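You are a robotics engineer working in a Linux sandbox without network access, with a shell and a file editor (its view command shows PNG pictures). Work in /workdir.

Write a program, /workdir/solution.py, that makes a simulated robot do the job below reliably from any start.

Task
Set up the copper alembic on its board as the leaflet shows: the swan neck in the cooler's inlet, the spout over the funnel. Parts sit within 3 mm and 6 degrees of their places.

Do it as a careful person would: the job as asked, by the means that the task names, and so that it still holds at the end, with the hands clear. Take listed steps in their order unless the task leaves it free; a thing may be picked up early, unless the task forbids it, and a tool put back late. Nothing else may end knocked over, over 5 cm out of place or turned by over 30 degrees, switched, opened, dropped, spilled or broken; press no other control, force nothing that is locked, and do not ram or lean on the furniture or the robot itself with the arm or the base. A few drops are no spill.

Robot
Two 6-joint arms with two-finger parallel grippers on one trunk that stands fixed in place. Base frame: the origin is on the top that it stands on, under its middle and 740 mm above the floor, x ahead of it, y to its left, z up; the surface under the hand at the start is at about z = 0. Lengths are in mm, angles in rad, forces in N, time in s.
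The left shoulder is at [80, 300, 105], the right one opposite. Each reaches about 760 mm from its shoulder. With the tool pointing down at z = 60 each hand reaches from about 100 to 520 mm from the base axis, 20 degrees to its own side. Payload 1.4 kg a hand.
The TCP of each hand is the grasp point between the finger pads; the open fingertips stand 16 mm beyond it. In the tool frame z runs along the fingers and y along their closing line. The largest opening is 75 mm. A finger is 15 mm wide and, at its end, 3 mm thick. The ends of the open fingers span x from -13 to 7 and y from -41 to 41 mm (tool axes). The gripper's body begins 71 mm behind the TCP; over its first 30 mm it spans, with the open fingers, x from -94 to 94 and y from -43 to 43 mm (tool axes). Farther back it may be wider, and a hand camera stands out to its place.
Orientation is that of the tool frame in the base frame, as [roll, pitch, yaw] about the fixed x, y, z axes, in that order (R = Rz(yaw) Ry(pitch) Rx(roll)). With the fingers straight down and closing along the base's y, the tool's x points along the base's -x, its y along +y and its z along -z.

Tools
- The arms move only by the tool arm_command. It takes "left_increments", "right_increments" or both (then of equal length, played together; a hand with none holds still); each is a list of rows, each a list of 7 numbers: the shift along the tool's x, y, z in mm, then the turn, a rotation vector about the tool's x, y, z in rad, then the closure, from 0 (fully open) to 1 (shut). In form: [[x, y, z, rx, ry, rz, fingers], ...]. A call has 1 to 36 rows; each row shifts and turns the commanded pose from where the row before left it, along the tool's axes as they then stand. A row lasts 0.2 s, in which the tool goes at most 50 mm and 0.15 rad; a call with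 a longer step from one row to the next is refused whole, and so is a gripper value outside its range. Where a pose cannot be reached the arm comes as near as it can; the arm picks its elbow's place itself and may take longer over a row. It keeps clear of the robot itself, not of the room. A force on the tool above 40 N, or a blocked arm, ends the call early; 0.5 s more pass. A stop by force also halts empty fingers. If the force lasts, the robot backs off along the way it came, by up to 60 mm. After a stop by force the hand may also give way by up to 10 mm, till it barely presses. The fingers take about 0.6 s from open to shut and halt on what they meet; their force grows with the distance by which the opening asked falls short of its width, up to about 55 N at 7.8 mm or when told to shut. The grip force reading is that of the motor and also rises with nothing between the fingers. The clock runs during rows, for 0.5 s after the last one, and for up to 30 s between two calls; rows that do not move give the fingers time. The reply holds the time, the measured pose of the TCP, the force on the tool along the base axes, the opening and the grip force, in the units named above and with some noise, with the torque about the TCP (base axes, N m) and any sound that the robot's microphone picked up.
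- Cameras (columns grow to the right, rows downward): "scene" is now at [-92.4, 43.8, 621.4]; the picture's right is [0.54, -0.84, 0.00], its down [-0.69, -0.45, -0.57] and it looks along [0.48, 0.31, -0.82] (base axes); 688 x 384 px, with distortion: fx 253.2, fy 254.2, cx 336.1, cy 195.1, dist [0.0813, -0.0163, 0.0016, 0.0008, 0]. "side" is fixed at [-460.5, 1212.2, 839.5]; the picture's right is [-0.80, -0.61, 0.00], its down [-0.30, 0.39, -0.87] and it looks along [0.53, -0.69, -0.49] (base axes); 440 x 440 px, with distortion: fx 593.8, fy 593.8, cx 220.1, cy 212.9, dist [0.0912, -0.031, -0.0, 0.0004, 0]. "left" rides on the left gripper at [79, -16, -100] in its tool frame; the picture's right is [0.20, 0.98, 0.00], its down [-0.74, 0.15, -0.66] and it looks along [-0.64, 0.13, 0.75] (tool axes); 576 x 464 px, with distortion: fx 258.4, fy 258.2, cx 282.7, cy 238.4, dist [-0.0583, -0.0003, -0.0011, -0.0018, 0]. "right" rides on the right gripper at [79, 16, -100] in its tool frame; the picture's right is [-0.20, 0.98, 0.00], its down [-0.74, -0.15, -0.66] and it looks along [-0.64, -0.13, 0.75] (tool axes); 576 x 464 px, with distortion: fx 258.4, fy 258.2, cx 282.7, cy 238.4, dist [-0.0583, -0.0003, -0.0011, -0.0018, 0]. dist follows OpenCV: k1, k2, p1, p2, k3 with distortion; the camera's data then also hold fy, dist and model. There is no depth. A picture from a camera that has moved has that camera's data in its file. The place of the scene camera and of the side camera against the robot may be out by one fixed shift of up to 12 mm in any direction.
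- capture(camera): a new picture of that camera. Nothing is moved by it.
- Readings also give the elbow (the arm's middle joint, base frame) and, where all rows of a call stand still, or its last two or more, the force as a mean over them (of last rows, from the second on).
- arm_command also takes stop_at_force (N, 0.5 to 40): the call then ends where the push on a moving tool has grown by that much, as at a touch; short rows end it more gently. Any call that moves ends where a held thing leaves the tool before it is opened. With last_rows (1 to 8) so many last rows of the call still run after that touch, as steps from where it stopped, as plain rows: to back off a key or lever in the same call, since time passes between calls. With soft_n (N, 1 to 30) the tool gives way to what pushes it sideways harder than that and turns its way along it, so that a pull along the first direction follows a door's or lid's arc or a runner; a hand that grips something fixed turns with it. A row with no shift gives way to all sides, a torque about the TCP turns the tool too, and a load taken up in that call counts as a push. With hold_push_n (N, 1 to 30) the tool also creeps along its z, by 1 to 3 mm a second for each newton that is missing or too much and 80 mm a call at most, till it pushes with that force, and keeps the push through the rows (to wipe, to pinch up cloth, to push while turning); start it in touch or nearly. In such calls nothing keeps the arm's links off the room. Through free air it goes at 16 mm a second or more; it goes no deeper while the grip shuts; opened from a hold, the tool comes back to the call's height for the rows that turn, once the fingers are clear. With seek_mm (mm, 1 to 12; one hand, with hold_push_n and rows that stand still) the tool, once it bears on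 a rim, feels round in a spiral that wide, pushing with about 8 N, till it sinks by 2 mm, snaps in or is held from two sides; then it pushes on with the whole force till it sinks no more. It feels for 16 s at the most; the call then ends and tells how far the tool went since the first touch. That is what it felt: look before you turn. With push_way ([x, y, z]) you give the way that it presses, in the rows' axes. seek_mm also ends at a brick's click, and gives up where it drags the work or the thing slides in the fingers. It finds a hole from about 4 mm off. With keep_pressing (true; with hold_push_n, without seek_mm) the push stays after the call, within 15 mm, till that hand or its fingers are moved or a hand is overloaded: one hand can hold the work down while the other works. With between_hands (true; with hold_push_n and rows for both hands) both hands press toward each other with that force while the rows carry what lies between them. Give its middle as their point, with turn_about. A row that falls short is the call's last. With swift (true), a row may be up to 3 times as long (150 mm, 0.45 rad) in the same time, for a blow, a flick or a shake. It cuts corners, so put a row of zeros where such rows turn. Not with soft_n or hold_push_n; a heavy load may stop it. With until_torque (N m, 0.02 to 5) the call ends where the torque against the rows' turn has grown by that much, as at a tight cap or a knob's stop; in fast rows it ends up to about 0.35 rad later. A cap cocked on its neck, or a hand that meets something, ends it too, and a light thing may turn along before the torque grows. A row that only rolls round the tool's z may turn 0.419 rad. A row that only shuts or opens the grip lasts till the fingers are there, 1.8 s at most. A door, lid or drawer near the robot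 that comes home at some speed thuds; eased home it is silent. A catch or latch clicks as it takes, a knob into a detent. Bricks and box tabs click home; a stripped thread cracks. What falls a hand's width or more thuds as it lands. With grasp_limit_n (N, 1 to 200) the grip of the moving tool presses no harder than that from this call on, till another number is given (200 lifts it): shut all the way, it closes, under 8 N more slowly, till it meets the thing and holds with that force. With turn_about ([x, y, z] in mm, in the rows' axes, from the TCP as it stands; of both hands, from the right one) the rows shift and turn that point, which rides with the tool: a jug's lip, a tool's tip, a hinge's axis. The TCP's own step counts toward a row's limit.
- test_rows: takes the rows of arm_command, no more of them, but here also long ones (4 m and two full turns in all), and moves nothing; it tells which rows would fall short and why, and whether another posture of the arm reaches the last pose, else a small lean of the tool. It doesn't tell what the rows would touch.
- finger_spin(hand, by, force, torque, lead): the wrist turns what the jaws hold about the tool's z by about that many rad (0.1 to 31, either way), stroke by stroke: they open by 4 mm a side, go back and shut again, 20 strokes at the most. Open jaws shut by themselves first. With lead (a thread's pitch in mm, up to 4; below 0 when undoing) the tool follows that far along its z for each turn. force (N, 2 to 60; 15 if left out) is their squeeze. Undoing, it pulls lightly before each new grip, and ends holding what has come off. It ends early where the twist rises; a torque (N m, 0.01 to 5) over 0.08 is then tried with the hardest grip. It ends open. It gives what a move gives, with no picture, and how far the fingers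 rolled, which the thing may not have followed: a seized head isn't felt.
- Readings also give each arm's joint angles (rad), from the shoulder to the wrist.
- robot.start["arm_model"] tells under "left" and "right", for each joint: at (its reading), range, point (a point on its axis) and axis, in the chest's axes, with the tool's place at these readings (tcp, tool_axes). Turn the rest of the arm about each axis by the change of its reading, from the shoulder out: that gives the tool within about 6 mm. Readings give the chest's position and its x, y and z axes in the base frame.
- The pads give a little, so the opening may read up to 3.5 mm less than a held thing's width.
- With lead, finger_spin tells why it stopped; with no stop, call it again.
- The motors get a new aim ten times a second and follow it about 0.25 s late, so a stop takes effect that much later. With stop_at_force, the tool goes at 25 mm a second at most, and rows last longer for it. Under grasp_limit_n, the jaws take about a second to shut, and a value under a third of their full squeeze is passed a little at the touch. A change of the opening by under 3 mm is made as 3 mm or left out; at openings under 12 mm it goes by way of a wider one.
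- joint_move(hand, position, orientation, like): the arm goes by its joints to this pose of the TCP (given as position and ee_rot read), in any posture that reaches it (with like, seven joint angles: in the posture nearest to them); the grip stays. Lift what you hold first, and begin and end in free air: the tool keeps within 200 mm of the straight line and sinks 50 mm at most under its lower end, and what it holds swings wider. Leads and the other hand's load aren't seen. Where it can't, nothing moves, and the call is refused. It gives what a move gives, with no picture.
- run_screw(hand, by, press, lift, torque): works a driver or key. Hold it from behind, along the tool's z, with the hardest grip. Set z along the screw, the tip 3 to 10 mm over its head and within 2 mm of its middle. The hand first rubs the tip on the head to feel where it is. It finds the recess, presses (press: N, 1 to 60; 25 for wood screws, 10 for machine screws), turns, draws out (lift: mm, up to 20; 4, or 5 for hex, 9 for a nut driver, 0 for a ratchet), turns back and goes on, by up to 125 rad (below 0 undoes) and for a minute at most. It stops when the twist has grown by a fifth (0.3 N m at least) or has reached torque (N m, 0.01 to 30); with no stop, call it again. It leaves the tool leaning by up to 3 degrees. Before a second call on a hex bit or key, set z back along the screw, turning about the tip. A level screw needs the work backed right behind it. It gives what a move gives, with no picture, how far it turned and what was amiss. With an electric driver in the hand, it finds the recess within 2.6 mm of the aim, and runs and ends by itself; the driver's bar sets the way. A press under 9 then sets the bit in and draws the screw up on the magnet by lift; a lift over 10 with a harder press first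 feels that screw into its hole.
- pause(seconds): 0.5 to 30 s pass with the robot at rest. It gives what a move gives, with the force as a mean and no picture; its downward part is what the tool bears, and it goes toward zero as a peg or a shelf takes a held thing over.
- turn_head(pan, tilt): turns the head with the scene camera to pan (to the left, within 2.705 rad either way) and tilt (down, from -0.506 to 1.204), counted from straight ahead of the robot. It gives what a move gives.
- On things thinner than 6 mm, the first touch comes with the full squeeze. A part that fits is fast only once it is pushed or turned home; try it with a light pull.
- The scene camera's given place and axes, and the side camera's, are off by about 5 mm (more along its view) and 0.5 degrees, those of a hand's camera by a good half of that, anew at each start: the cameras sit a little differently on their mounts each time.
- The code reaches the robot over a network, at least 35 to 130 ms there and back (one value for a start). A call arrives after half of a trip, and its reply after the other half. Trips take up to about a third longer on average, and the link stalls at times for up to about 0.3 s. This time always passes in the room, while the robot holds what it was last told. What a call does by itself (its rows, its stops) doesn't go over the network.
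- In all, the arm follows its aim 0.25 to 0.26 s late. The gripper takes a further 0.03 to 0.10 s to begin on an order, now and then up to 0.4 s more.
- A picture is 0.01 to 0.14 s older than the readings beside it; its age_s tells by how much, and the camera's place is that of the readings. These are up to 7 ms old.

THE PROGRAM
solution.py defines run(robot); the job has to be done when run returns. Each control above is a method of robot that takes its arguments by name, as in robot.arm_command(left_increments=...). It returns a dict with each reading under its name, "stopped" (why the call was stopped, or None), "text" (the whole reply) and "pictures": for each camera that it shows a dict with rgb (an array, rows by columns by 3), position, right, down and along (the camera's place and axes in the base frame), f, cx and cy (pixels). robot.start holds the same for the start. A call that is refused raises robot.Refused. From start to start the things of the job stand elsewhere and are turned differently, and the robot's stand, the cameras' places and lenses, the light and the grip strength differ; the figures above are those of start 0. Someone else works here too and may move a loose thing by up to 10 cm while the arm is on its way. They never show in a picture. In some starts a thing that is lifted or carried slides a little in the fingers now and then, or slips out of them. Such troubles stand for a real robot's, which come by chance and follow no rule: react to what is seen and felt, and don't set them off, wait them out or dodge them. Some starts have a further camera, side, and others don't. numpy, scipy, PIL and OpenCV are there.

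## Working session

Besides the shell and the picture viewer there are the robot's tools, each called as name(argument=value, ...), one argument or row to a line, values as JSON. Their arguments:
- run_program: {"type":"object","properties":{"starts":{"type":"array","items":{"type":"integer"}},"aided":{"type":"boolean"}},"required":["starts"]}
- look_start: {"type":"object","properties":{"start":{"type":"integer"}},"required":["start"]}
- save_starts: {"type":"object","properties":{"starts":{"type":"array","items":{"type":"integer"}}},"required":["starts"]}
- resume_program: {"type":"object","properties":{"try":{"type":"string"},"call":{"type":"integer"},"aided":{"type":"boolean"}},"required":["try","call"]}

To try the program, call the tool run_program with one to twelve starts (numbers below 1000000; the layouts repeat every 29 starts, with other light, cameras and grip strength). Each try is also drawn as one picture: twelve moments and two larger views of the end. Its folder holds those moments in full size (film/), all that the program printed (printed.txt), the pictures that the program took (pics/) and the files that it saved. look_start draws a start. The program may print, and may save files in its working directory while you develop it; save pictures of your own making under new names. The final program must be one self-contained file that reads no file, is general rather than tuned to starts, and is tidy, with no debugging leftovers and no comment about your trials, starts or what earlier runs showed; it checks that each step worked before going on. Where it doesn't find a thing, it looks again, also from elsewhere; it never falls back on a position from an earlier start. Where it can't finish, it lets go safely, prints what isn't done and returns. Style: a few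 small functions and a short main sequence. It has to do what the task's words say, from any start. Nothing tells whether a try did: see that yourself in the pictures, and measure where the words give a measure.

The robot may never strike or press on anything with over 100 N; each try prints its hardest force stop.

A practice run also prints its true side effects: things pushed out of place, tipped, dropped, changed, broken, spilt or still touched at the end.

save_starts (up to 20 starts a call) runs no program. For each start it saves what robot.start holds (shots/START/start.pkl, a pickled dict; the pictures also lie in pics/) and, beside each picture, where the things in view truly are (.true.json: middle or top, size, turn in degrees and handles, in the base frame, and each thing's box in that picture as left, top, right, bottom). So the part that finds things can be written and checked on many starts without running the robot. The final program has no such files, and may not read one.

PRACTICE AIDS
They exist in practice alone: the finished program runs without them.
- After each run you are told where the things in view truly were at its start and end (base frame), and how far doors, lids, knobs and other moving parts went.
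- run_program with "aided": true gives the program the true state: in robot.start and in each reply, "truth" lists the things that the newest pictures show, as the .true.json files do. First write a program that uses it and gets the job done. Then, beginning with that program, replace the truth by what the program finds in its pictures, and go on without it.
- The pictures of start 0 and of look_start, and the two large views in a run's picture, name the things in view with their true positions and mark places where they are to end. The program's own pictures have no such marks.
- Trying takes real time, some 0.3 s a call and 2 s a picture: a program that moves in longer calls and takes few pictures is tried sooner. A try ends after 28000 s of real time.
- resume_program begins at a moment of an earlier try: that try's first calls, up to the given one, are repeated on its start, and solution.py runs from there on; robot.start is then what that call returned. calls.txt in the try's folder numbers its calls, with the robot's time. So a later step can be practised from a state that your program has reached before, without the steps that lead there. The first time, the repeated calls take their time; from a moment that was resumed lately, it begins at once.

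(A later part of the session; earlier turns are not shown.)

```bash
cd /workdir; cat src/08_bench.py src/09_find.py
```

```text
# ---------------------------------------------------------------- what is known of the things, and looking at them

STANDING = np.array([1, 1, .001, .0002, .0002, .012])
SEATED = np.array([.7, .7, .5, .008, .008, .02])
HELD = np.array([.8, .5, .8, .012, .025, .012])
SLIDING = np.array([2, .4, 2, .01, .04, .01])
CONVINCING = .36


class Missing(Trouble):
    """A thing is not where it was last seen."""

    def __init__(self, thing):
        super().__init__(f'the {thing.name} is not seen')
        self.thing = thing


class Thing:
    """Something on the table. Its place is on the table, on another thing or in a hand, or None while it is not known."""

    def __init__(self, name):
        self.name, self.kind, self.body = name, KINDS[name], KINDS[name].body
        self.place = self.wander = self.pivot = self.origin = None
        self.alarms, self.dropped = 0, False

    def chain(self, state):
        return state[self].chain(state)

    def put(self, estimate, parent, T, doubt, wander, pivot=np.eye(4)):
        """Gives it a new place; `wander` is how far it may shift there between two looks."""
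        self.place, self.wander, self.pivot = Place(estimate, parent, T, doubt, pivot), wander, pivot


@dataclass
class Shot:
    """A picture, its camera and moment, and the robot as (body, pose in the camera's frame) pairs."""
    picture: Picture
    camera: Place
    moment: Moment
    robot: list

    @property
    def pose(self):
        return self.camera.chain(self.moment.state)[0]


class Bench:
    def __init__(self, robot):
        self.robot, self.readings, self.estimate = robot, dict(robot.start), Estimate()
        self.things, self.floor = {name: Thing(name) for name in KINDS}, 0.
        self.arms = [Arm(self, hand) for hand in SIDE]
        head = Head(self.estimate, None, np.eye(4), [7] * 3 + [1e-4] * 3)
        self.camera, self.moment = Place(self.estimate, head, np.eye(4), [4, 4, 7] + [.008] * 3), None

    def order(self, control, **arguments):
        try:
            self.readings, self.moment = getattr(self.robot, control)(**arguments), None
        except self.robot.Refused as refusal:
            raise Blocked(str(refusal)) from refusal

    def known(self):
        return [thing for thing in self.things.values() if thing.place]

    def other(self, arm):
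        return self.arms[arm is self.arms[0]]

    def holder(self, thing):
        return next((arm for arm in self.arms if arm.load is thing), None)

    def state(self):
        return {arm.hand: arm.q for arm in self.arms} | {thing: thing.place for thing in self.known()}

    def pose(self, thing):
        return thing.chain(self.state())[0]

    def bodies(self, *left_out):
        state = self.state()
        return [(thing.body, thing.chain(state)[0]) for thing in self.known() if thing not in left_out]

    def obstacles(self, arm, *left_out):
        return self.bodies(*left_out) + self.other(arm).bodies(self.other(arm).q)

    def robot_from(self, camera, arm=None):
        """The robot as it hides things from a camera at this pose, the scene camera or an arm's."""
        own = [(body, inv(arm.camera.local())) for body in (fingers(round(arm.width, 1)), PALM)] if arm else []
        rest = TRUNK + [part for other in self.arms if other is not arm for part in other.bodies(other.q)]
        return own + [(body, inv(camera) @ T) for body, T in rest if arm or body is not POST]

    def shoot(self, arm=None):
        name, camera = (arm.hand, arm.camera) if arm else ('scene', self.camera)
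        picture = Picture(self.robot.capture(camera=name)['pictures'][name])
        if not self.moment:
            self.moment = Moment(self.state())
            self.estimate.moments.append(self.moment)
            self.estimate.solve()
        self.moment.state.update(self.state() if arm else self.state() | {'head': picture.given})
        return Shot(picture, camera, self.moment, self.robot_from(camera.chain(self.moment.state)[0], arm))

    def hiding(self, shot, *left_out):
        """What may hide a thing in a shot, as (body, pose in the camera's frame) pairs."""
        back = inv(shot.pose)
        return shot.robot + [(body, back @ T) for body, T in self.bodies(*left_out)]

    def learn_mount(self, arm, shot):
        """Finds how the camera sits on the hand from the outlines of the open fingers."""
        def usable(edges):
            return (edges[:, RIM] > 0) & (edges[:, 2] > -35) & (np.abs(edges[:, TANGENT][:, 2]) > .3)

        expected, slope = shot.moment.relative(arm.camera, arm.tool)
        match = track(shot.picture, fingers(OPENING), expected, slope @ self.estimate.covariance @ slope.T, usable=usable)
        if match.quality > .5:
            shot.moment.sightings.append((arm.camera, arm.tool, match.T, tempered(match, fingers(OPENING)) / 4))
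            self.estimate.solve()

    def match(self, shot, thing, slip=1):
        """A thing's fit to a shot, with the pose at which it was expected there and that pose's covariance."""
        expected, slope = shot.moment.relative(shot.camera, thing)
        covariance = slope @ self.estimate.covariance @ slope.T
        swing = adjoint(expected @ thing.pivot) * thing.wander * slip
        return track(shot.picture, thing.body, expected, 2 * covariance + swing @ swing.T, self.hiding(shot, thing)), expected, covariance

    def bears_out(self, shot, thing, match):
        """Whether a fit shows that the thing is there; for a thing with faint edges its colour counts too."""
        return match.quality > CONVINCING or (thing.kind.mirrors and match.quality > .15
                                              and Colours(shot, self.hiding(shot, thing)).share(thing.body, match.T) > .55)

    def loosen(self, shot, thing, slip, turn=np.eye(4)):
        """Forgets how exactly a thing that has shifted sat on its parent."""
        thing.put(self.estimate, thing.place.parent, thing.place.local() @ turn, 2 * slip * thing.wander, thing.wander, inv(turn) @ thing.pivot)
        shot.moment.state[thing] = thing.place

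    def follow_turn(self, shot, thing):
        """Notices if a held part has turned about its own axis, which its round outline does not show."""
        turns, hiding, seen = spin('z', np.linspace(-.45, .45, 19)), self.hiding(shot, thing), self.match(shot, thing, 3)[0].T
        seen = seen @ spin('z', heading(inv(seen) @ shot.moment.relative(shot.camera, thing)[0]))
        scores = [detail_evidence(shot.picture, thing.body, seen @ turn, hiding) for turn in turns]
        if max(scores) > max(*scores[8:11], 0) * 1.3 + 6:
            self.loosen(shot, thing, 3, turns[np.argmax(scores)])

    def sight(self, shot, thing, slip=1):
        """Takes a thing's fit to a shot into the estimate; False if it is not there, None if it is not in view."""
        match, expected, covariance = self.match(shot, thing, slip)
        if self.holder(thing) and match.count >= 25 and match.quality < .55:
            wider = self.match(shot, thing, 5)[0]
            match, slip = (wider, 5) if wider.quality > match.quality + .1 else (match, slip)
        if match.count < 25 or not self.bears_out(shot, thing, match):
            return None if match.count < 25 else False
        information = tempered(match, thing.body) / (1 if match.quality > CONVINCING else 16)
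        surprise = to_twist(match.T @ inv(expected))
        if surprise @ np.linalg.solve(np.eye(6) + information @ covariance, information) @ surprise > 25:
            self.loosen(shot, thing, slip)
        shot.moment.sightings.append((shot.camera, thing, match.T, information))
        self.estimate.solve()
        return True

    def look(self, arms, things):
        """Looks at things with these arms' cameras; raises if one that they should show is not there."""
        shots = [self.shoot(arm) for arm in arms]
        for thing in things:
            if thing.kind.twins > 2 and self.holder(thing) is arms[0]:
                self.follow_turn(shots[0], thing)
            for slip in (1, 5):
                seen = [self.sight(shot, thing, slip) for shot in shots]
                if any(seen) or False not in seen:
                    break
            else:
                raise Missing(thing)

    def head_shot(self, pan):
        self.order('turn_head', pan=float(pan), tilt=.9)
        return self.shoot()

    def review(self, point):
        """Turns the scene camera toward a point; raises if a loose thing on the table is not at its place."""
        shot = self.head_shot(np.arctan2(point[1], point[0] + 400))
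        for thing in self.known():
            if not (thing.place.parent or thing.kind.facing or thing.alarms > 1):
                match = self.match(shot, thing)[0]
                if match.count > 22 and not self.bears_out(shot, thing, match):
                    thing.alarms += 1
                    raise Missing(thing)

    def view(self, arm, points, reach, unlike=(), ignored=(), avoided=()):
        """Brings an arm's camera to where it sees these points well, from a direction unlike the given ones."""
        count, middle, mount = 4000, points.mean(0), arm.camera.local()
        turns = aim(arm.bearing(middle) + RANDOM.uniform(-1.4, 1.4, count), RANDOM.uniform(-.2, 1.7, count)) @ spin('z', RANDOM.uniform(-2, 2, count))
        distance = reach * RANDOM.uniform(1, 1.5, count) ** 2
        rays = unit(RANDOM.uniform((-.4, -.55, 1), (.4, -.25, 1), (count, 3))) * distance[:, None]
        poses = shift(*middle) @ turns
        poses[:, :3, 3] = np.einsum('nij,nj->ni', poses[:, :3], np.c_[-apply(mount, rays), np.ones(count)])
        q, cameras = arm.tool.readings(poses), poses @ mount
        ways = unit(cameras[:, :3, 3] - middle)
        novelty = np.min([np.sqrt(1 - (ways @ way) ** 2) for way in unlike] + [np.ones(count)], axis=0)
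        merit = (slack(q) > .12) * (poses[:, 0, 3] > 40) * novelty * np.sqrt(reach / distance) * np.clip(ways[:, 2] + .5, 0, 1)
        usable = np.argsort(-merit)[:min(400, np.count_nonzero(merit))]
        usable = usable[arm.clearance(q[usable], self.obstacles(arm, arm.load) + list(avoided)) > 32][:40]

        def rating(i):
            hiding = self.robot_from(cameras[i], arm) + [(body, inv(cameras[i]) @ T) for body, T in self.bodies(*ignored)]
            return merit[i] * unhidden(apply(inv(cameras[i]), points), hiding, 3).mean() ** 2

        for best in sorted(usable, key=rating, reverse=True)[:3]:
            with suppress(NoWay):
                return arm.travel(q[best])
        raise NoWay('no place from which to look')
# ---------------------------------------------------------------- finding a thing by its colours and its edges

LOOSELY = np.array([3, 3, 1.5, .04, .04, .1])


def has_fallen(T):
    return lean(T) > .3


def pivot_of(body, T):
    """The frame on a body in which the doubt of its pose is given."""
    return pose(T[:3, :3].T, body.middle) if has_fallen(T) else np.eye(4)


@dataclass
class Guess:
    """A pose on the table, its doubt, what it rests on, and by how many edge points the shots speak for it.
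    Its fits are (shot's number, pose in that camera's frame) pairs, best first."""
    T: np.ndarray
    doubt: np.ndarray
    parent: Thing = None
    evidence: float = 0.
    fits: tuple = ()


class Search:
    """The search for one thing in some shots."""

    def __init__(self, bench, thing, shots):
        self.bench, self.thing, self.kind, self.shots = bench, thing, thing.kind, shots
        self.rest = bench.things[self.kind.home[0]] if self.kind.home else None
        self.hiding = [bench.hiding(shot, thing) for shot in shots]
        self.board = bench.things['board']
        grounds = [self.board] if thing.dropped else []
        self.colours = [Colours(shot, bench.hiding(shot, thing, self.rest, *grounds),
                                [(ground.body, inv(shot.pose) @ bench.pose(ground)) for ground in grounds]) for shot in shots]
        self.layers = {}

    def layer(self, height):
        """How much the shots show each of the thing's tones over each cell of the table, at this height."""
        if height in self.layers:
            return self.layers[height]
        tones = {tone for _, tones in probes(self.thing.body) for tone in tones}
        totals, count = np.zeros((len(tones), *FIELD.shape[:2]), 'f4'), 0
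        for shot, colours in zip(self.shots, self.colours):
            cells = apply(inv(shot.pose), FIELD[::4, ::4] + (1.5 * CELL, 1.5 * CELL, height))
            pixels, weight = [cv2.resize(grid.astype('f4'), FIELD.shape[1::-1]) for grid in (shot.picture.project(cells), norm(cells) ** -2)]
            images = [np.float32(1 - .7 * colours.covered), *map(colours.image, tones)]
            shown, *values = [cv2.remap(image, pixels, None, cv2.INTER_LINEAR) for image in images]
            totals, count = totals + np.array(values) * weight * shown, count + weight * shown
        return self.layers.setdefault(height, dict(zip(tones, np.float32((totals + 3e-8) / (count + 1e-7)))))

    def by_colour(self, stances, on_board):
        """Poses in these stances, on or anywhere round the board, at which the shots show the thing's colours, best first."""
        def share(stance, points, tones):
            cells = np.round(apply(stance, points) / (CELL, CELL, 8)).astype(int)
            return sum(np.roll(self.layer(8 * z)[tone], (-x, -y), (0, 1)) for (x, y, z), tone in zip(cells, tones)) / len(cells)

        best, which, stances = np.zeros(FIELD.shape[:2], 'f4'), np.zeros(FIELD.shape[:2], int), shift(z=BOARD_TOP * on_board) @ stances
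        for i, stance in enumerate(stances):
            own, filled, around = [share(stance, *probe) for probe in probes(self.thing.body)]
            score = (own + .1 * filled) * filled ** 2 * around
            best, which = np.maximum(best, score), np.where(score > best, i, which)
        if self.board.place:
            board = self.bench.pose(self.board)
            best *= self.board.body.distance(apply(inv(board), FIELD + (0, 0, 4))) < 0 if on_board else np.abs(FIELD[..., 1] - board[1, 3]) < self.kind.stray
        peaks = np.argwhere((best == cv2.dilate(best, np.ones((7, 7)))) & (best > .005))
        return [shift(*FIELD[x, y]) @ stances[which[x, y]] for x, y in sorted(peaks, key=lambda peak: -best[tuple(peak)])]

    def has_room(self, T):
        carried = [other for other in self.bench.known() if other.place.parent is self.thing]
        points = apply(T, probes(self.thing.body)[0][0])
        taken = gaps(points[:, None], np.zeros(1), self.bench.bodies(self.thing, self.rest, *carried) + TRUNK, -np.inf) < -2
        return (taken | (points[:, 0] < FIELD[0, 0, 0]) | (points[:, 0] > FIELD[-1, 0, 0])).mean() < .1

    def likely(self):
        """Guesses at the places where the thing was, where it is kept, and where it may have dropped in."""
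        bench, thing = self.bench, self.thing
        found = [Guess(bench.pose(thing), 3 * thing.wander, thing.place.parent)] if thing.place else []
        if self.rest and self.rest.place:
            homes = bench.pose(self.rest) @ spin('z', np.array([0, np.pi])) @ self.kind.home[1]
            found += [Guess(T, LOOSELY, self.rest) for T in homes if self.has_room(T)]
        if thing.dropped:
            found.append(Guess(seat_of(bench, thing), LOOSELY, bench.things[self.kind.support]))
        return found

    def guesses(self):
        kind, reach, found = self.kind, min(20, 3 + self.thing.body.radius / 8), self.likely()
        stances = kind.stances + (kind.fallen if self.thing.dropped else ())
        for stance, on_board in product(stances, range(1 + self.thing.dropped)):
            if kind.facing:
                turns = spin('z', np.linspace(-.16, .16, 5))
            elif has_fallen(stance) and lean(stance) < 3.1:
                turns = spin('z', np.arange(24) * np.pi / 12)
            else:
                turns = kind.turns(int(np.clip(kind.body.radius, 36, 72)) // max(kind.symmetry, 1))
            doubt = np.r_[reach, reach, (4, .05, .05) if lean(stance) else STANDING[2:5], .04 if kind.facing else .12]
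            spots = filter(self.has_room, self.by_colour(turns @ stance, on_board))
            found += [Guess(T, doubt) for T in islice(spots, max(2, (6 if kind.support else 10) // len(stances)))]
        return found

    def fit(self, i, guess):
        """The evidence of one shot for a guess, and the pose that it shows."""
        shot, body = self.shots[i], self.thing.body
        camera, slope = shot.camera.chain(shot.moment.state)
        slope, swing = adjoint(inv(camera)) @ slope, adjoint(inv(camera) @ guess.T @ pivot_of(body, guess.T)) * guess.doubt
        covariance = 2 * slope @ self.bench.estimate.covariance @ slope.T + swing @ swing.T
        match = track(shot.picture, body, inv(camera) @ guess.T, covariance, self.hiding[i])
        return match.count * (match.quality * min(1, 2.5 * self.colours[i].share(body, match.T)) - .3), i, match.T

    def weigh(self, guess):
        """The guess with the evidence of the shots that show most of it, moved to where the best of them shows it."""
        def size(i):
            points = apply(inv(self.shots[i].pose) @ guess.T, self.thing.body.skin[::7])
            columns, rows = self.shots[i].picture.project(points[self.shots[i].picture.shows(points)]).astype(int).T
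            return (~self.colours[i].covered[rows, columns]).sum() / norm(points.mean(0))

        chosen = sorted(range(len(self.shots)), key=size, reverse=True)[:4]
        fits = sorted((self.fit(i, guess) for i in chosen), key=lambda fit: -fit[0])
        moved = to_twist(inv(guess.T) @ self.shots[fits[0][1]].pose @ fits[0][2]) * (guess.doubt > .01)
        return Guess(guess.T @ to_pose(moved), guess.doubt, guess.parent, sum(fit[0] for fit in fits), [fit[1:] for fit in fits if fit[0] > 0])

    def truly_turned(self, guess):
        """The guess in the turn that the shape's details bear out, and no surer than that turn is."""
        def evidence(turn, i, seen):
            T = seen @ spin('z', heading(inv(self.shots[i].pose @ seen) @ guess.T)) @ turn
            return detail_evidence(self.shots[i].picture, self.thing.body, T, self.hiding[i])

        count, turns = self.kind.twins, self.kind.turns(self.kind.twins)
        scores = np.array([sum(evidence(turn, *fit) for fit in guess.fits) for turn in turns])
        rival = scores[np.abs(wrap(np.arange(count) - scores.argmax(), count)) > 4 * (count > 8)].max()
        return replace(guess, T=guess.T @ turns[scores.argmax()], evidence=min(guess.evidence, 5 * (scores.max() - rival)))

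    def best(self):
        guess = max(map(self.weigh, self.guesses()), key=lambda guess: guess.evidence, default=Guess(None, None))
        return self.truly_turned(guess) if self.kind.twins > 1 and guess.fits else guess

    def least_seen(self):
        """The free spot round the board that the shots show worst."""
        middle = self.bench.pose(self.board)[1, 3] if self.board.place else 0
        spots = RANDOM.uniform((40, middle - 450, 25), (520, middle + 450, 25), (400, 3))
        spots, seen = spots[gaps(spots[:, None], np.zeros(1), self.bench.bodies() + TRUNK, -np.inf) > 22], 0
        for shot, hiding in zip(self.shots, self.hiding):
            points = apply(inv(shot.pose), spots)
            seen += shot.picture.shows(points) * unhidden(points, hiding, 10) / norm(points) ** 2
        return spots[seen.argmin()]

    def accept(self, guess):
        bench, thing, T = self.bench, self.thing, guess.T
        thing.put(bench.estimate, guess.parent, inv(bench.pose(guess.parent)) @ T if guess.parent else T,
                  np.r_[guess.doubt[:5], .06], STANDING if guess.doubt[2] < .1 else SEATED, pivot_of(thing.body, T))
        for shot in (self.shots[i] for i, _ in guess.fits):
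            shot.moment.sightings = [sighting for sighting in shot.moment.sightings if sighting[1] is not thing]
            shot.moment.state.update({other: other.place for other in (thing, guess.parent) if other})
            bench.sight(shot, thing)
```

```bash
cd /workdir; cat src/10_plan.py src/11_handle.py src/12_task.py
```

```text
# ---------------------------------------------------------------- choosing a grasp

TILTS, ALL_TILTS, TURNS = np.radians(np.r_[-14:42:7, 42:63:3.5, 63:99:7]), np.radians(np.r_[-180:180:10]), 36
PAD = np.array([-2.5, 0, 3])


@dataclass
class Plan:
    """An arm, its grip and grasp, and the part's turn about its own axis at the goal. The goal is the seat, unless there is
    a spot: a pose on the table, or in the air if the other hand then takes the part over."""
    merit: float
    arm: Arm
    grip: Grip
    grasp: np.ndarray
    turn: float = 0.
    spot: np.ndarray = None
    then: 'Plan' = None


def seat_of(bench, thing):
    """A part's place: on its support as that stands, drawn a little toward its true place, and turned as the board is."""
    board, kind, true = bench.pose(bench.things['board']), thing.kind, np.zeros(3)
    position = apply(bench.pose(bench.things[kind.support]), kind.seat)
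    while kind.support:
        true, kind = true + kind.seat, KINDS[kind.support]
    pull = (apply(board, true) - position) * (1, 1, 0)
    return pose(board[:3, :3], position + unit(pull) * min(norm(pull), .5))


class Grasps:
    """An arm's poses in a part's frame, a row for each grip and tilt and a column for each turn about the part's axis."""

    def __init__(self, bench, arm, thing, grips, poses):
        self.bench, self.arm, self.thing, self.grips = bench, arm, thing, grips
        self.poses = spin('z', np.arange(TURNS) * 2 * np.pi / TURNS) @ np.array(poses)[:, None]
        self.free, self.steps = np.ones(self.poses.shape[:2], bool), range(0, TURNS, TURNS // (thing.kind.symmetry or TURNS))

    @classmethod
    def possible(cls, bench, arm, thing, fallen=False):
        """All grasps that the part's own shape leaves room for. Of the usual ones, a turn points straight to the seat."""
        seat, kind = seat_of(bench, thing), thing.kind
        straight = spin('z', 0 if fallen else arm.bearing(seat[:3, 3]) - heading(seat))
        ways = product(kind.grips + kind.holds, ALL_TILTS, (0, 6)) if fallen else product(kind.grips, TILTS, (0,))
        rows = [(grip, straight @ shift(0, grip.y, grip.z) @ spin('x', grip.roll) @ aim(0., tilt) @ shift(*-PAD - (0, 0, shallow)))
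                for grip, tilt, shallow in ways]
        grasps = cls(bench, arm, thing, *zip(*rows))
        for grip, poses, free in zip(grasps.grips, grasps.poses, grasps.free):
            poses = poses[:TURNS if kind.symmetry else 1]
            pads = [(x, side * grip.width / 2, z) for side in (1, -1) for x, z in ((-2.5, -4), (-2.5, 3), (1, 11), (-9, 3), (6, 3))]
            free &= thing.body.distance(apply(poses, pads)).reshape(-1, 2, 5).min(2).max(1) < 3
            for width, back in ((grip.width + 8, 0), (grip.opening, 0), (grip.opening, 14), (grip.opening, 28)):
                balls = hand_balls(arm.hand, round(width))
                free &= (thing.body.distance(apply(poses @ shift(z=-back), balls[:, :3]), 36) - balls[:, 3]).min(-1) > 1
        return grasps

    def merits(self, T, rise, standoff):
        """How good each grasp is for taking or leaving the part at pose T; 0 if it is impossible."""
        tools, obstacles, merit = T @ self.poses, self.bench.bodies(self.thing), np.zeros(self.free.shape)
        q = self.arm.tool.readings(np.array([tools, tools @ shift(z=-standoff), shift(z=rise) @ tools]))
        room = slack(q).min(0)
        for grip in set(self.grips):
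            good = self.free & (room > .04) & np.array([[other is grip] for other in self.grips])
            if good.any():
                gap = self.arm.clearance(q[:, good].reshape(-1, 6), obstacles, grip.opening).reshape(3, -1)
                gap = np.min([gap[0], gap[1] - 2, gap[2] - 2], axis=0)
                awkward = .5 * np.abs(lean(tools[good] @ spin('y', np.pi)) - .45) + .15 * norm(q[0, good, 4:] - (np.pi / 2, 0))
                merit[good] = grip.merit * (gap > 2) * np.sqrt(np.clip(gap / 22, 0, 1) * np.minimum(room[good] / .3, 1)) * np.exp(-awkward)
        return merit

    def turned(self, merit):
        """The merits for each turn that the part's symmetry leaves free."""
        return np.array([np.roll(merit, -step, -1) for step in self.steps])

    def pairing(self, taking, leaving, spot=None):
        """The grasp that serves best at both ends."""
        merit = np.sqrt(taking * self.turned(leaving))
        step, row, column = np.unravel_index(merit.argmax(), merit.shape)
        return Plan(merit.max(), self.arm, self.grips[row], self.poses[row, column], self.steps[step] * 2 * np.pi / TURNS, spot)

    def draw(self, merit, count):
        """Grasps drawn by lot, the better the likelier: their merits, grips and poses."""
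        rows, columns = np.divmod(RANDOM.choice(merit.size, count, p=merit.ravel() / merit.sum()), TURNS)
        return merit[rows, columns], np.array(self.grips)[rows], self.poses[rows, columns]


def spare_spots(bench, thing):
    """Poses in which a part could stand free on the table, between the other things."""
    spread = [bench.pose(other)[1, 3] for other in bench.known() if other.kind.support] + [-250, 100]
    x, y = RANDOM.uniform(140, 480, 300), RANDOM.uniform(min(spread), max(spread), 300)
    poses = np.array([shift(*spot) for spot in zip(x, y)]) @ spin('z', RANDOM.uniform(-np.pi, np.pi, 300)) @ thing.kind.stances[0]
    shadow = apply(poses, thing.body.skin) * (1, 1, 0) + (0, 0, 15)
    return list(poses[gaps(shadow, np.zeros(1), bench.bodies(thing) + TRUNK, -np.inf) > 28])


def meetings(giving, giving_merit, taking, taking_merit, count=20000):
    """Plans by which one hand holds a part up and the other takes it over."""
    giver, taker, things = giving.arm, taking.arm, giving.bench.bodies(giving.thing)
    (merit, grips, grasps), (next_merit, next_grips, next_grasps) = giving.draw(giving_merit, count), taking.draw(taking_merit, count)
    tools = aim(-SIDE[giver.hand] * RANDOM.uniform(0, 1.8, count), RANDOM.uniform(.1, 2, count)) @ spin('z', RANDOM.uniform(-2, 2, count))
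    tools[:, :3, 3] = RANDOM.uniform((200, -150, 150), (420, 150, 360), (count, 3))
    spots = tools @ inv(grasps)
    q = giver.tool.readings(tools[:, None] @ [shift(), shift(z=-RETREAT)])
    next_q = taker.tool.readings((spots @ next_grasps)[:, None] @ [shift(), shift(z=-20), shift(z=-STANDOFF)])
    room = np.minimum(slack(q).min(1), slack(next_q).min(1))
    merit = np.sqrt(merit * next_merit * (room > .1) * np.clip(room / .3, 0, 1))
    for i in np.argsort(-merit)[:min(600, np.count_nonzero(merit))]:
        grip, next_grip = grips[i], next_grips[i]
        holding, closed = giver.bodies(q[i, 0], grip.width), taker.bodies(next_q[i, 0], next_grip.width)
        gap = taker.clearance(next_q[i], holding, next_grip.opening).min()
        if gap > 4:
            gap = min(gap, *taker.clearance(next_q[i, :1], holding, next_grip.width), *giver.clearance(q[i], closed, grip.width + PARTING),
                      *giver.clearance(q[i], things, grip.width, (giving.thing.body, inv(grasps[i]))) - MARGIN,
                      *taker.clearance(next_q[i], things, next_grip.opening) - MARGIN)
        if gap > 4:
            yield Plan(.4 * merit[i] * min(gap / 12, 1), giver, grip, grasps[i], 0., spots[i], Plan(0., taker, next_grip, next_grasps[i]))


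def plan_carry(bench, thing, spots=()):
    """The best way to bring a part to its seat, or else to a spot or to the other hand, from where there is a good way."""
    def rated(choices, *where):
        return [grasps.merits(*where) for grasps in choices]

    def best(choices, taking, leaving, spot=None):
        return max((grasps.pairing(*ends, spot) for grasps, *ends in zip(choices, taking, leaving)), key=lambda plan: plan.merit)

    holder, goal = bench.holder(thing), (seat_of(bench, thing), thing.kind.depth + 7, RETREAT)
    now = later = [Grasps.possible(bench, arm, thing) for arm in bench.arms]
    if holder:
        now = [Grasps(bench, holder, thing, [holder.grip], [inv(thing.place.local())])]
    elif has_fallen(bench.pose(thing)):
        now = [Grasps.possible(bench, arm, thing, fallen=True) for arm in bench.arms]
    here, seat = [np.eye(1, TURNS)] if holder else rated(now, bench.pose(thing), thing.kind.depth + 14, STANDOFF), rated(later, *goal)
    plan = best(now, here, seat if now is later else rated(now, *goal))
    enough = (.17 if holder else .44) * (np.max(here) * np.max(seat)) ** .25
    for spot in [*spots, *spare_spots(bench, thing)[:30 if holder or now is later else 4]] if thing.kind.stances else ():
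        if plan.merit >= enough:
            break
        there = rated(later, spot, 30, STANDOFF)
        first = best(now, here, there if now is later else rated(now, spot, 30, RETREAT), spot)
        first.merit = .55 * np.sqrt(first.merit * best(later, there, seat).merit)
        plan = max(plan, first, key=lambda plan: plan.merit)
    for giving, merit in zip(now, here):
        other = giving.arm is bench.arms[0]
        onward = np.maximum(later[other].turned(seat[other]).max(0), .1 * later[other].free * np.max(seat, axis=(0, 2))[:, None])
        if plan.merit < enough / 2 and merit.any() and onward.any():
            plan = max([plan, *islice(meetings(giving, merit, later[other], onward), 20)], key=lambda plan: plan.merit)
    if not plan.merit:
        raise NoWay(f'no grasp brings the {thing.name} to its place')
    return plan
# ---------------------------------------------------------------- taking a part and setting it down

def approach(bench, thing, plan):
    """Brings the open fingers round a part, looking at it on the way."""
    arm, planned, giver = plan.arm, bench.pose(thing), bench.holder(thing)

    def tool(back):
        return bench.pose(thing) @ plan.grasp @ shift(z=-back)

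    arm.set_fingers(plan.grip.opening)
    farther = arm.tool.readings(np.array([tool(STANDOFF + extra) for extra in (20, 40, 60)]))
    free = (slack(farther) > .08) & (arm.clearance(farther, bench.obstacles(arm)) > 12)
    arm.travel(arm.tool.readings(tool(STANDOFF + 20 * free.cumprod().sum())))
    bench.review(planned[:3, 3])
    for back in (STANDOFF, 20, 0)[not free[0]:]:
        bench.look([giver, arm] if giver else [arm], [thing])
        if norm(apply(bench.pose(thing), thing.body.middle) - apply(planned, thing.body.middle)) > 12:
            raise Trouble(f'the {thing.name} needs another grasp')
        arm.glide(tool(back), 7)
        arm.settle(tool(back), .8 + back / 20, [PAD])


def take(bench, thing, plan):
    """Grips a part and lifts it, or has the other hand let go of it."""
    arm, pad, giver = plan.arm, shift(*PAD), bench.holder(thing)
    approach(bench, thing, plan)
    offset = to_twist(inv(arm.pose @ pad) @ bench.pose(thing) @ plan.grasp @ pad) * (1, 0, 1, 0, 1, 1)
    arm.set_fingers(0, grasp_limit_n=thing.kind.squeeze)
    if abs(arm.width + 1 - plan.grip.width) > 4.5:
        arm.set_fingers(plan.grip.opening)
        raise Missing(thing)
    arm.load, arm.grip, thing.origin = thing, plan.grip, thing.origin if giver else bench.pose(thing)
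    thing.put(bench.estimate, arm.tool, pad @ to_pose(offset) @ inv(plan.grasp @ pad), HELD, SLIDING, plan.grasp @ pad)
    if giver:
        giver.release()
    else:
        arm.glide(shift(z=thing.kind.depth + 14) @ arm.pose, 5)
    bench.look([arm], [thing])


class Landing:
    """A held part on its way down to its seat, or to a spot on the table."""

    def __init__(self, bench, plan):
        self.bench, self.plan, self.arm, self.thing = bench, plan, plan.arm, plan.arm.load
        self.support = bench.things[self.thing.kind.support] if plan.spot is None else None
        self.depth, self.watchers = self.thing.kind.depth, [self.arm]

    def goal(self):
        return (seat_of(self.bench, self.thing) if self.support else self.plan.spot) @ spin('z', self.plan.turn)

    def tool(self, height):
        return shift(z=height) @ self.goal() @ inv(self.thing.place.local())

    def feet(self):
        return apply(self.thing.place.local(), self.thing.kind.feet)

    def offset(self):
        """How far the part's feet are to the side of their places, and how high above them."""
        error = apply(self.arm.pose, self.feet()) - apply(self.tool(0), self.feet())
        return norm(error[:, :2]).max(), error[:, 2].mean()

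    def look(self):
        below = [self.bench.things['board'], self.support] if self.support else []
        self.bench.look(self.watchers, dict.fromkeys(below + [self.thing]))

    def call_watcher(self):
        """Has the other hand's camera look on from the side, if it can get there."""
        watcher, body = self.bench.other(self.arm), self.thing.body
        foot = body.skin[body.skin[:, 2] < self.depth + 12]
        points = apply(shift(z=self.depth) @ self.goal(), foot[::1 + len(foot) // 30])
        own_way = unit(self.arm.camera.chain(self.bench.state())[0][:3, 3] - points.mean(0))
        stops = self.arm.tool.readings(np.array([self.tool(0), self.tool(0) @ shift(z=-RETREAT)]))
        with suppress(NoWay):
            self.bench.view(watcher, points, 130 + np.ptp(points, axis=0).max() / 2, [own_way], [self.thing, self.support],
                            [part for q in stops for part in self.arm.bodies(q)])
            self.watchers.append(watcher)

    def lower(self, target):
        """Goes down to this height in short steps, and eases off if the part bears on something before."""
        height, lag = self.offset()[1], 0.
        while height > target + .4 and lag < 3.5:
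            step = min(height - target, 2.5 if height > self.depth - 3 else 5)
            self.arm.glide(shift(z=-step) @ between(self.arm.pose, self.tool(height), 2)[0], 2)
            lag, height = max(0, .9 * lag + step - height + self.offset()[1]), self.offset()[1]
        if lag >= 3.5:
            self.arm.glide(shift(z=lag - 1) @ self.arm.pose)

    def steer(self):
        """Lines the part up over its place by sight and lowers it in."""
        for attempt in range(10):
            self.look()
            side, height = self.offset()
            if height > self.depth + 8 or (height > self.depth - 2 and side > .7 + attempt / 10):
                self.arm.settle(self.tool(self.depth + 4), .4, self.feet())
            elif height > 3:
                self.lower(1.5)
            else:
                return self.arm.settle(self.tool(.6), .4, self.feet())
        raise Trouble(f'the {self.thing.name} does not go in')

    def let_go(self):
        bench, arm, thing = self.bench, self.arm, self.thing
        local = inv(bench.pose(self.support)) @ bench.pose(thing) if self.support else bench.pose(thing)
        thing.put(bench.estimate, self.support, shift(z=-.6) @ local, 2 * SEATED, SEATED)
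        arm.release()


def set_down(bench, plan):
    landing = Landing(bench, plan)
    plan.arm.travel(plan.arm.over(landing.tool(landing.depth + 7)))
    if landing.support:
        landing.call_watcher()
    landing.steer()
    landing.let_go()
    landing.look()


def hand_over(bench, plan):
    thing = plan.arm.load
    plan.arm.travel(plan.arm.tool.readings(plan.spot @ plan.grasp))
    bench.look([plan.arm], [thing])
    take(bench, thing, plan.then)


def back_off(bench, arm):
    """Gets a hand out of a tight place: straight up with a load, else along its fingers."""
    load = arm.load and (arm.load.body, arm.load.place.local())
    if arm.clearance(arm.q[None], bench.obstacles(arm, arm.load), load=load) < 8:
        with suppress(Trouble):
            arm.glide(shift(z=arm.load.kind.depth + 7) @ arm.pose if load else arm.pose @ shift(z=-RETREAT), 5)
# ---------------------------------------------------------------- the job

SEARCH_ORDER = ('other kit', 'pot', 'helmet rest', 'glass rest', 'tripod', 'pillar', 'helmet', 'cooler', 'column', 'sieve',
                'bottle', 'funnel', 'thermometer', 'burner')
OVER_LEAFLET, OVER_PARTS = 270., 160.


def park(bench, loaded=True):
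    """Raises the hands out of the way, or only the empty ones."""
    for arm in sorted(bench.arms, key=lambda arm: arm.load is not None) * 2:
        if norm(arm.q - PARKED) > .15 and (loaded or not arm.load):
            with suppress(NoWay):
                arm.travel(PARKED)


def head_shots(bench):
    return [bench.head_shot(pan) for pan in (-.5, .5, 0)]


def add_hand_shot(bench, shots, arms, spot, reach):
    """Adds a picture of the table round a spot, from a new side, by the first free arm that can take it."""
    board, earlier = bench.things['board'], [shot.pose[:3, 3] - spot for shot in shots]
    for arm in (arm for arm in arms if not arm.load):
        with suppress(NoWay):
            bench.view(arm, spokes(90, 40) * 90 + (*spot[:2], 30), reach, [unit(way) for way in earlier if norm(way) < 500], bench.known())
            shots.append(bench.shoot(arm))
            if arm.width > OPENING - 1:
                bench.learn_mount(arm, shots[-1])
            if board.place:
                bench.sight(shots[-1], board)
            return


def add_hand_shots(bench, shots, arms, spots, reach):
    """Adds pictures of these spots, keeping the hands above all that has yet to be found."""
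    bench.floor = OVER_PARTS if all(thing.place for thing in bench.things.values() if thing.kind.facing) else OVER_LEAFLET
    try:
        for spot in spots:
            add_hand_shot(bench, shots, arms, spot, reach)
        park(bench)
    finally:
        bench.floor = 0.


def seek(bench, thing, shots, extra=6):
    """Finds a thing in the shots, and adds so many closer ones at most while they leave doubt. Tells whether it was found."""
    for attempt in range(1 + extra):
        search = Search(bench, thing, shots)
        guess = search.best()
        if guess.evidence > 60 * .75 ** attempt:
            search.accept(guess)
            return True
        if attempt < extra:
            spot = guess.T[:3, 3] if guess.fits and attempt != 3 else search.least_seen()
            add_hand_shots(bench, shots, bench.arms[::1 if spot[1] > 0 else -1], [spot], 220)
    return False


def survey(bench):
    """Raises the hands, finds the board, calibrates both arms on it, and finds everything else."""
    for arm in bench.arms:
        arm.travel(np.r_[arm.q[0], PARKED[1:]])
    park(bench)
    shots, board = head_shots(bench), bench.things['board']
    if not seek(bench, board, shots):
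        raise Missing(board)
    seek(bench, bench.things['leaflet'], shots)
    seek(bench, bench.things['other kit'], shots, 0)
    for arm in bench.arms:
        add_hand_shots(bench, shots, [arm], [bench.pose(board)[:3, 3]] * 2, 290)
    for side in (1, -1):
        add_hand_shots(bench, shots, bench.arms[::side], [(x, bench.pose(board)[1, 3] + 330 * side, 0) for x in (170, 420)], 300)
    for name in SEARCH_ORDER:
        seek(bench, bench.things[name], shots)


def seated(bench, thing):
    if not thing.place or thing.place.parent is not bench.things[thing.kind.support]:
        return False
    error = inv(seat_of(bench, thing)) @ bench.pose(thing)
    turn = wrap(heading(error), 2 * np.pi / thing.kind.symmetry) if thing.kind.symmetry else 0
    return norm(error[:3, 3]) < 2.5 and max(lean(error), abs(turn)) < .08


def recover(bench, trouble):
    """Clears the hands after something went wrong, and looks for what has moved or fallen."""
    lost = [trouble.thing] if isinstance(trouble, Missing) and not bench.holder(trouble.thing) else []
    for arm in sorted(bench.arms, key=lambda arm: arm.load is not None):
        if arm.load:
            arm.set_fingers(0)
        if arm.load and arm.width < 3:
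            lost.append(arm.load)
            arm.load.place, arm.load.dropped, arm.load = None, True, None
        back_off(bench, arm)
    park(bench, loaded=bool(lost))
    for thing in lost:
        seek(bench, thing, head_shots(bench))


def advance(bench, thing):
    """Takes a part unless it is held, and brings it to its seat, to a spare spot or into the other hand."""
    spots = []
    if not thing.place:
        raise Missing(thing)
    if not bench.holder(thing):
        bench.review(bench.pose(thing)[:3, 3])
        plan = plan_carry(bench, thing)
        spots = [] if plan.spot is None or plan.then else [plan.spot]
        take(bench, thing, plan)
    plan = plan_carry(bench, thing, spots)
    (hand_over if plan.then else set_down)(bench, plan)
    park(bench, loaded=False)


def install(bench, thing):
    """Brings a part to its seat, starting over after whatever goes wrong. A part that will not go there is put back."""
    for _ in range(14):
        try:
            advance(bench, thing)
        except Trouble as trouble:
            print(f'{thing.name}: {trouble}')
            with suppress(Blocked):
                recover(bench, trouble)
        if seated(bench, thing):
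            return
    if bench.holder(thing):
        set_down(bench, Plan(0., bench.holder(thing), None, None, spot=thing.origin))
    raise Trouble(f'the {thing.name} could not be seated')


def run(robot):
    bench = Bench(robot)
    try:
        survey(bench)
        for name in ORDER:
            install(bench, bench.things[name])
    except Trouble as trouble:
        print(f'Stopped: {trouble}.')
    with suppress(Trouble):
        park(bench)
    left = [name for name in ORDER if not seated(bench, bench.things[name])]
    print('Not in place: ' + ', '.join(left) if left else 'The alembic is set up.')
```

```bash
cd /workdir; cat dev/watch.py dev/plan2.py dev/lay.py dev/build.py dev/ed.py dev/at.py
```

```text
# dev-only helpers
import pickle,time
np.set_printoptions(suppress=True,linewidth=200,precision=1)
TRUE={'still board':'board','spirit burner':'burner','burner tripod':'tripod','copper pot':'pot','herb sieve':'sieve','herb column':'column','cooler pillar':'pillar','receiver bottle':'bottle','small funnel':'funnel','coil cooler':'cooler','swan neck helmet':'helmet','still thermometer':'thermometer','leaflet':'leaflet','helmet rest':'helmet rest','glass rest':'glass rest'}
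MIDDLE={'cooler':(0,-15.8,50),'helmet':(60,0,26.5)}
def true_poses(truth):
    out={}
    for t in truth or ():
        n=TRUE.get(t['name'])
        if t['name']=='stepped side' and t['tilt']==0: out['other kit']=shift(430,t['centre'][1])
        if n is None or n in out: continue
        if n=='leaflet' and t['centre'][1]>560: continue
        m=MIDDLE.get(n,(0,0,t['size'][2]/2))
        T=shift(*t['centre'])@spin('z',np.radians(t['yaw']))@spin('y',-np.radians(t['tilt'])*(n=='helmet'))@shift(*-np.array(m,float))
        if t['tilt']==0: T[2,3]=t['foot_top_z'][0]+13*(n=='helmet')
        out[n]=T@spin('z',np.pi/2) if n=='leaflet' else T
    return out
class Spy:
    """wraps the robot; logs pictures and keeps the newest truth"""
    def __init__(s,robot): s.r=robot; s.start=robot.start; s.Refused=robot.Refused; s.log=[]; s.last=dict(robot.start); s.truth=true_poses(robot.start.get('truth')); s.tag=''; s.calls=0
    def __getattr__(s,name):
        def call(**k):
            r=getattr(s.r,name)(**k); s.calls+=1
            if r.get('truth'): s.truth.update(true_poses(r['truth']))
            if name=='capture': s.log.append((s.tag,k['camera'],{a:b for a,b in {**s.last,**r}.items() if a not in('text','arm_model')}))
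            else:
                s.last=r;odd=[l for l in r['text'].split('\n') if not l.startswith(('clock','left_','right_','chest','head','truth','left joints','right joints'))]
                if odd and any(odd): print('   [%d %s]'%(s.calls,s.tag),' | '.join(odd)[:260])
            return r
        return call
    def save(s): pickle.dump((s.start,s.log),open('log.pkl','wb'))

import traceback
def show(T): return to_twist(T)*(1,1,1,57.3,57.3,57.3)
TRACE=[]
def note(*a): TRACE.append(' '.join(map(str,a)))
def hook(owner,name,before=None,after=None):
    f=owner[name] if isinstance(owner,dict) else getattr(owner,name)
    def g(*a,**k):
        if before: before(*a)
        r=f(*a,**k)
        if after: after(r,*a)
        return r
    owner.__setitem__(name,g) if isinstance(owner,dict) else setattr(owner,name,g)
_run=run
def run(robot):
    spy=Spy(robot);G=globals();t0=time.time();spy.tag='survey'
    def tag(s): spy.tag=s;note('--',s,'call',spy.calls,'pic',len(spy.log))
    hook(G,'take',lambda b,t,p:(tag('take '+t.name),note('   plan',p.arm.hand,'merit %.2f tilt %.0f'%(p.merit,np.degrees(lean(p.grasp@spin('y',np.pi)))),p.grip,p.spot is not None)))
    hook(G,'set_down',lambda b,p:(tag('put '+p.arm.load.name),note('   plan merit %.2f'%p.merit,p.spot is not None)))
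    hook(G,'recover',lambda b,t:tag('recover %s'%t))
    hook(G,'seek',lambda b,t,s:tag('seek '+t.name))
    hook(Search,'best',None,lambda g,s:note('   guess %.0f'%g.evidence,None if g.T is None else show(g.T)[[0,1,2,5]],'on',g.parent and g.parent.name))
    hook(Landing,'look',None,lambda r,s:s.arm.load and note('   side %.2f height %.2f'%s.offset(),len(s.watchers)))
    hook(Landing,'let_go',lambda s:note('   release side %.2f height %.2f'%s.offset(),'force',s.bench.readings[s.arm.hand+'_wrist_force']))
    def matched(r,b,shot,t,slip=1):
        if r[0].count>20 and (r[0].quality<.42 or slip>1): note('      weak',t.name,'%d %.2f'%(r[0].count,r[0].quality),'slip',slip,'pic',len(spy.log))
    hook(Bench,'match',None,matched)
    def done(r,b,t):
        tr=spy.truth;note('   DONE',t.name,'est',show(inv(seat_of(b,t))@b.pose(t))[:5],'true',(inv(tr['board'])@tr[t.name])[:3,3] if t.name in tr and 'board' in tr else '','%.0fs'%(time.time()-t0),'unknowns',b.estimate.used)
    hook(G,'install',None,done)
    try: _run(spy)
    except Exception: print(traceback.format_exc()[-900:])
    finally:
        print('calls',spy.calls,'pics',len(spy.log),'%.0fs'%(time.time()-t0));open('trace.txt','w').write('\n'.join(TRACE)+'\n');spy.save()
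"""offline: follows the planner from stage to stage"""
import sys; sys.path.insert(0,'/workdir/dev')
from lay import *
def tilt(g): return round(np.degrees(np.arccos(-g[2,2])))
def follow(b,t):
    out=[];t0=time.time()
    def grab(p): p.arm.load=t;p.arm.grip=p.grip;t.put(b.estimate,p.arm.tool,inv(p.grasp),HELD,SLIDING);out.append('%s(z%g t%d m%.2f)'%(p.arm.hand[0],p.grip.z,tilt(p.grasp),p.merit))
    try:
        for k in range(5):
            spots=[]
            if not b.holder(t): p=plan_carry(b,t);grab(p);spots=[] if p.spot is None or p.then else [p.spot]
            p=plan_carry(b,t,spots);p.arm.load=None
            if p.then: out.append('air%.2f'%p.merit);grab(p.then)
            elif p.spot is not None: out.append('spot%.2f'%p.merit);t.put(b.estimate,None,p.spot@spin('z',p.turn),STANDING,STANDING)
            else: out.append('SEAT%.2f'%p.merit);break
    except Trouble as e: out.append('!!FAIL')
    for a in b.arms: a.load=None
    return ' '.join(out)+' %.0fs'%(time.time()-t0)
if sys.argv[1]=='fallen':
    R=np.random.default_rng(int(sys.argv[2]))
    for n in sys.argv[3:] or ORDER:
        for st in KINDS[n].fallen:
            s=int(R.integers(29));b=layout(s,n);t=b.things[n];A,B=b.pose(t)[:2,3],seat_of(b,t)[:2,3]
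            for _ in range(200):
                T=shift(*(A+(B-A)*R.uniform()+R.normal(size=2)*50))@spin('z',R.uniform(0,6.3))@st
                if gaps(apply(T,t.body.skin)[None],np.zeros(1),b.bodies(t)+TRUNK,-99)[0]>8: break
            t.put(b.estimate,None,T,STANDING,STANDING);print(n,round(np.degrees(lean(st))),'L',s,T[:2,3].round(),follow(b,t),flush=True)
else:
    for s in map(int,sys.argv[1].split(',')):
        for n in sys.argv[2:] or ORDER: b=layout(s,n);print(s,n,follow(b,b.things[n]),flush=True)
import sys; sys.path.insert(0,'/workdir/dev')
from rep import *
tr=pickle.load(open('/workdir/truth.pkl','rb'))
def layout(s,upto=None):
    st=pickle.load(open(f'/workdir/shots/{s}/start.pkl','rb'));b=Bench(Fake(st))
    for a in b.arms:
        T=links(a.hand,PARKED)[5];b.readings[a.hand+'_position']=T[:3,3];b.readings[a.hand+'_ee_rot']=Rotation.from_matrix(T[:3,:3]).as_euler('xyz')
    P=true_poses([d[s] for d in tr.values() if s in d]);y=P['board'][1,3]
    P.setdefault('leaflet',shift(590,y+20));P.setdefault('other kit',shift(430,round((y+500)/50)*50+15))
    d=P['thermometer'][:3,3]-P['funnel'][:3,3];P.setdefault('glass rest',shift(*(P['funnel'][:2,3]+d[:2]/2))@spin('z',np.arctan2(d[1],d[0])))
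    P.setdefault('helmet rest',shift(*P['pillar'][:2,3])@spin('z',heading(P['pillar']))@shift(-55))
    for n,T in P.items(): b.things[n].put(b.estimate,None,T,STANDING,STANDING)
    for n in ORDER[:ORDER.index(upto)] if upto else (): t=b.things[n];t.put(b.estimate,None,seat_of(b,t),STANDING,STANDING)
    return b
"""python dev/build.py [extra.py]: joins src/*.py into dev/sol.py; solution.py = that (+ extra dev file)."""
import sys,glob
text='\n\n'.join(open(f).read().rstrip('\n')+'\n' for f in sorted(glob.glob('/workdir/src/[0-9]*.py')))
open('/workdir/dev/sol.py','w').write(text)
if len(sys.argv)>1 and sys.argv[1]!='-':
    open('/workdir/solution.py','w').write(text+''.join('\n\n'+open(f).read() for f in sys.argv[1:] if f!='final'))
import re
def sub(f,a,b,n=1):
    f='/workdir/src/'+[x for x in __import__('os').listdir('/workdir/src') if x.startswith(f+'_')][0];s=open(f).read()
    assert s.count(a)>=1,(f,a)
    assert n!=1 or s.count(a)==1,(f,a,s.count(a))
    open(f,'w').write(s.replace(a,b))
"""helpers: a bench at a logged picture, things at their true poses"""
import sys; sys.path.insert(0,'/workdir/dev')
from rep import *
LOGS={}
def load(run):
    if run not in LOGS: LOGS.clear();LOGS[run]=pickle.load(open(f'/workdir/runs/{run}/log.pkl','rb'))
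    return LOGS[run]
def at(run,i):
    st,log=load(run);f=Fake(st);b=Bench(f);truth=true_poses(st.get('truth'))
    for t,c,r in log[:i+1]: truth.update(true_poses(r.get('truth')))
    for n,T in truth.items(): b.things[n].put(b.estimate,None,T,STANDING,STANDING)
    b.readings=f.now=log[i][2];arm={a.hand:a for a in b.arms}.get(log[i][1])
    return b,b.shoot(arm)
```

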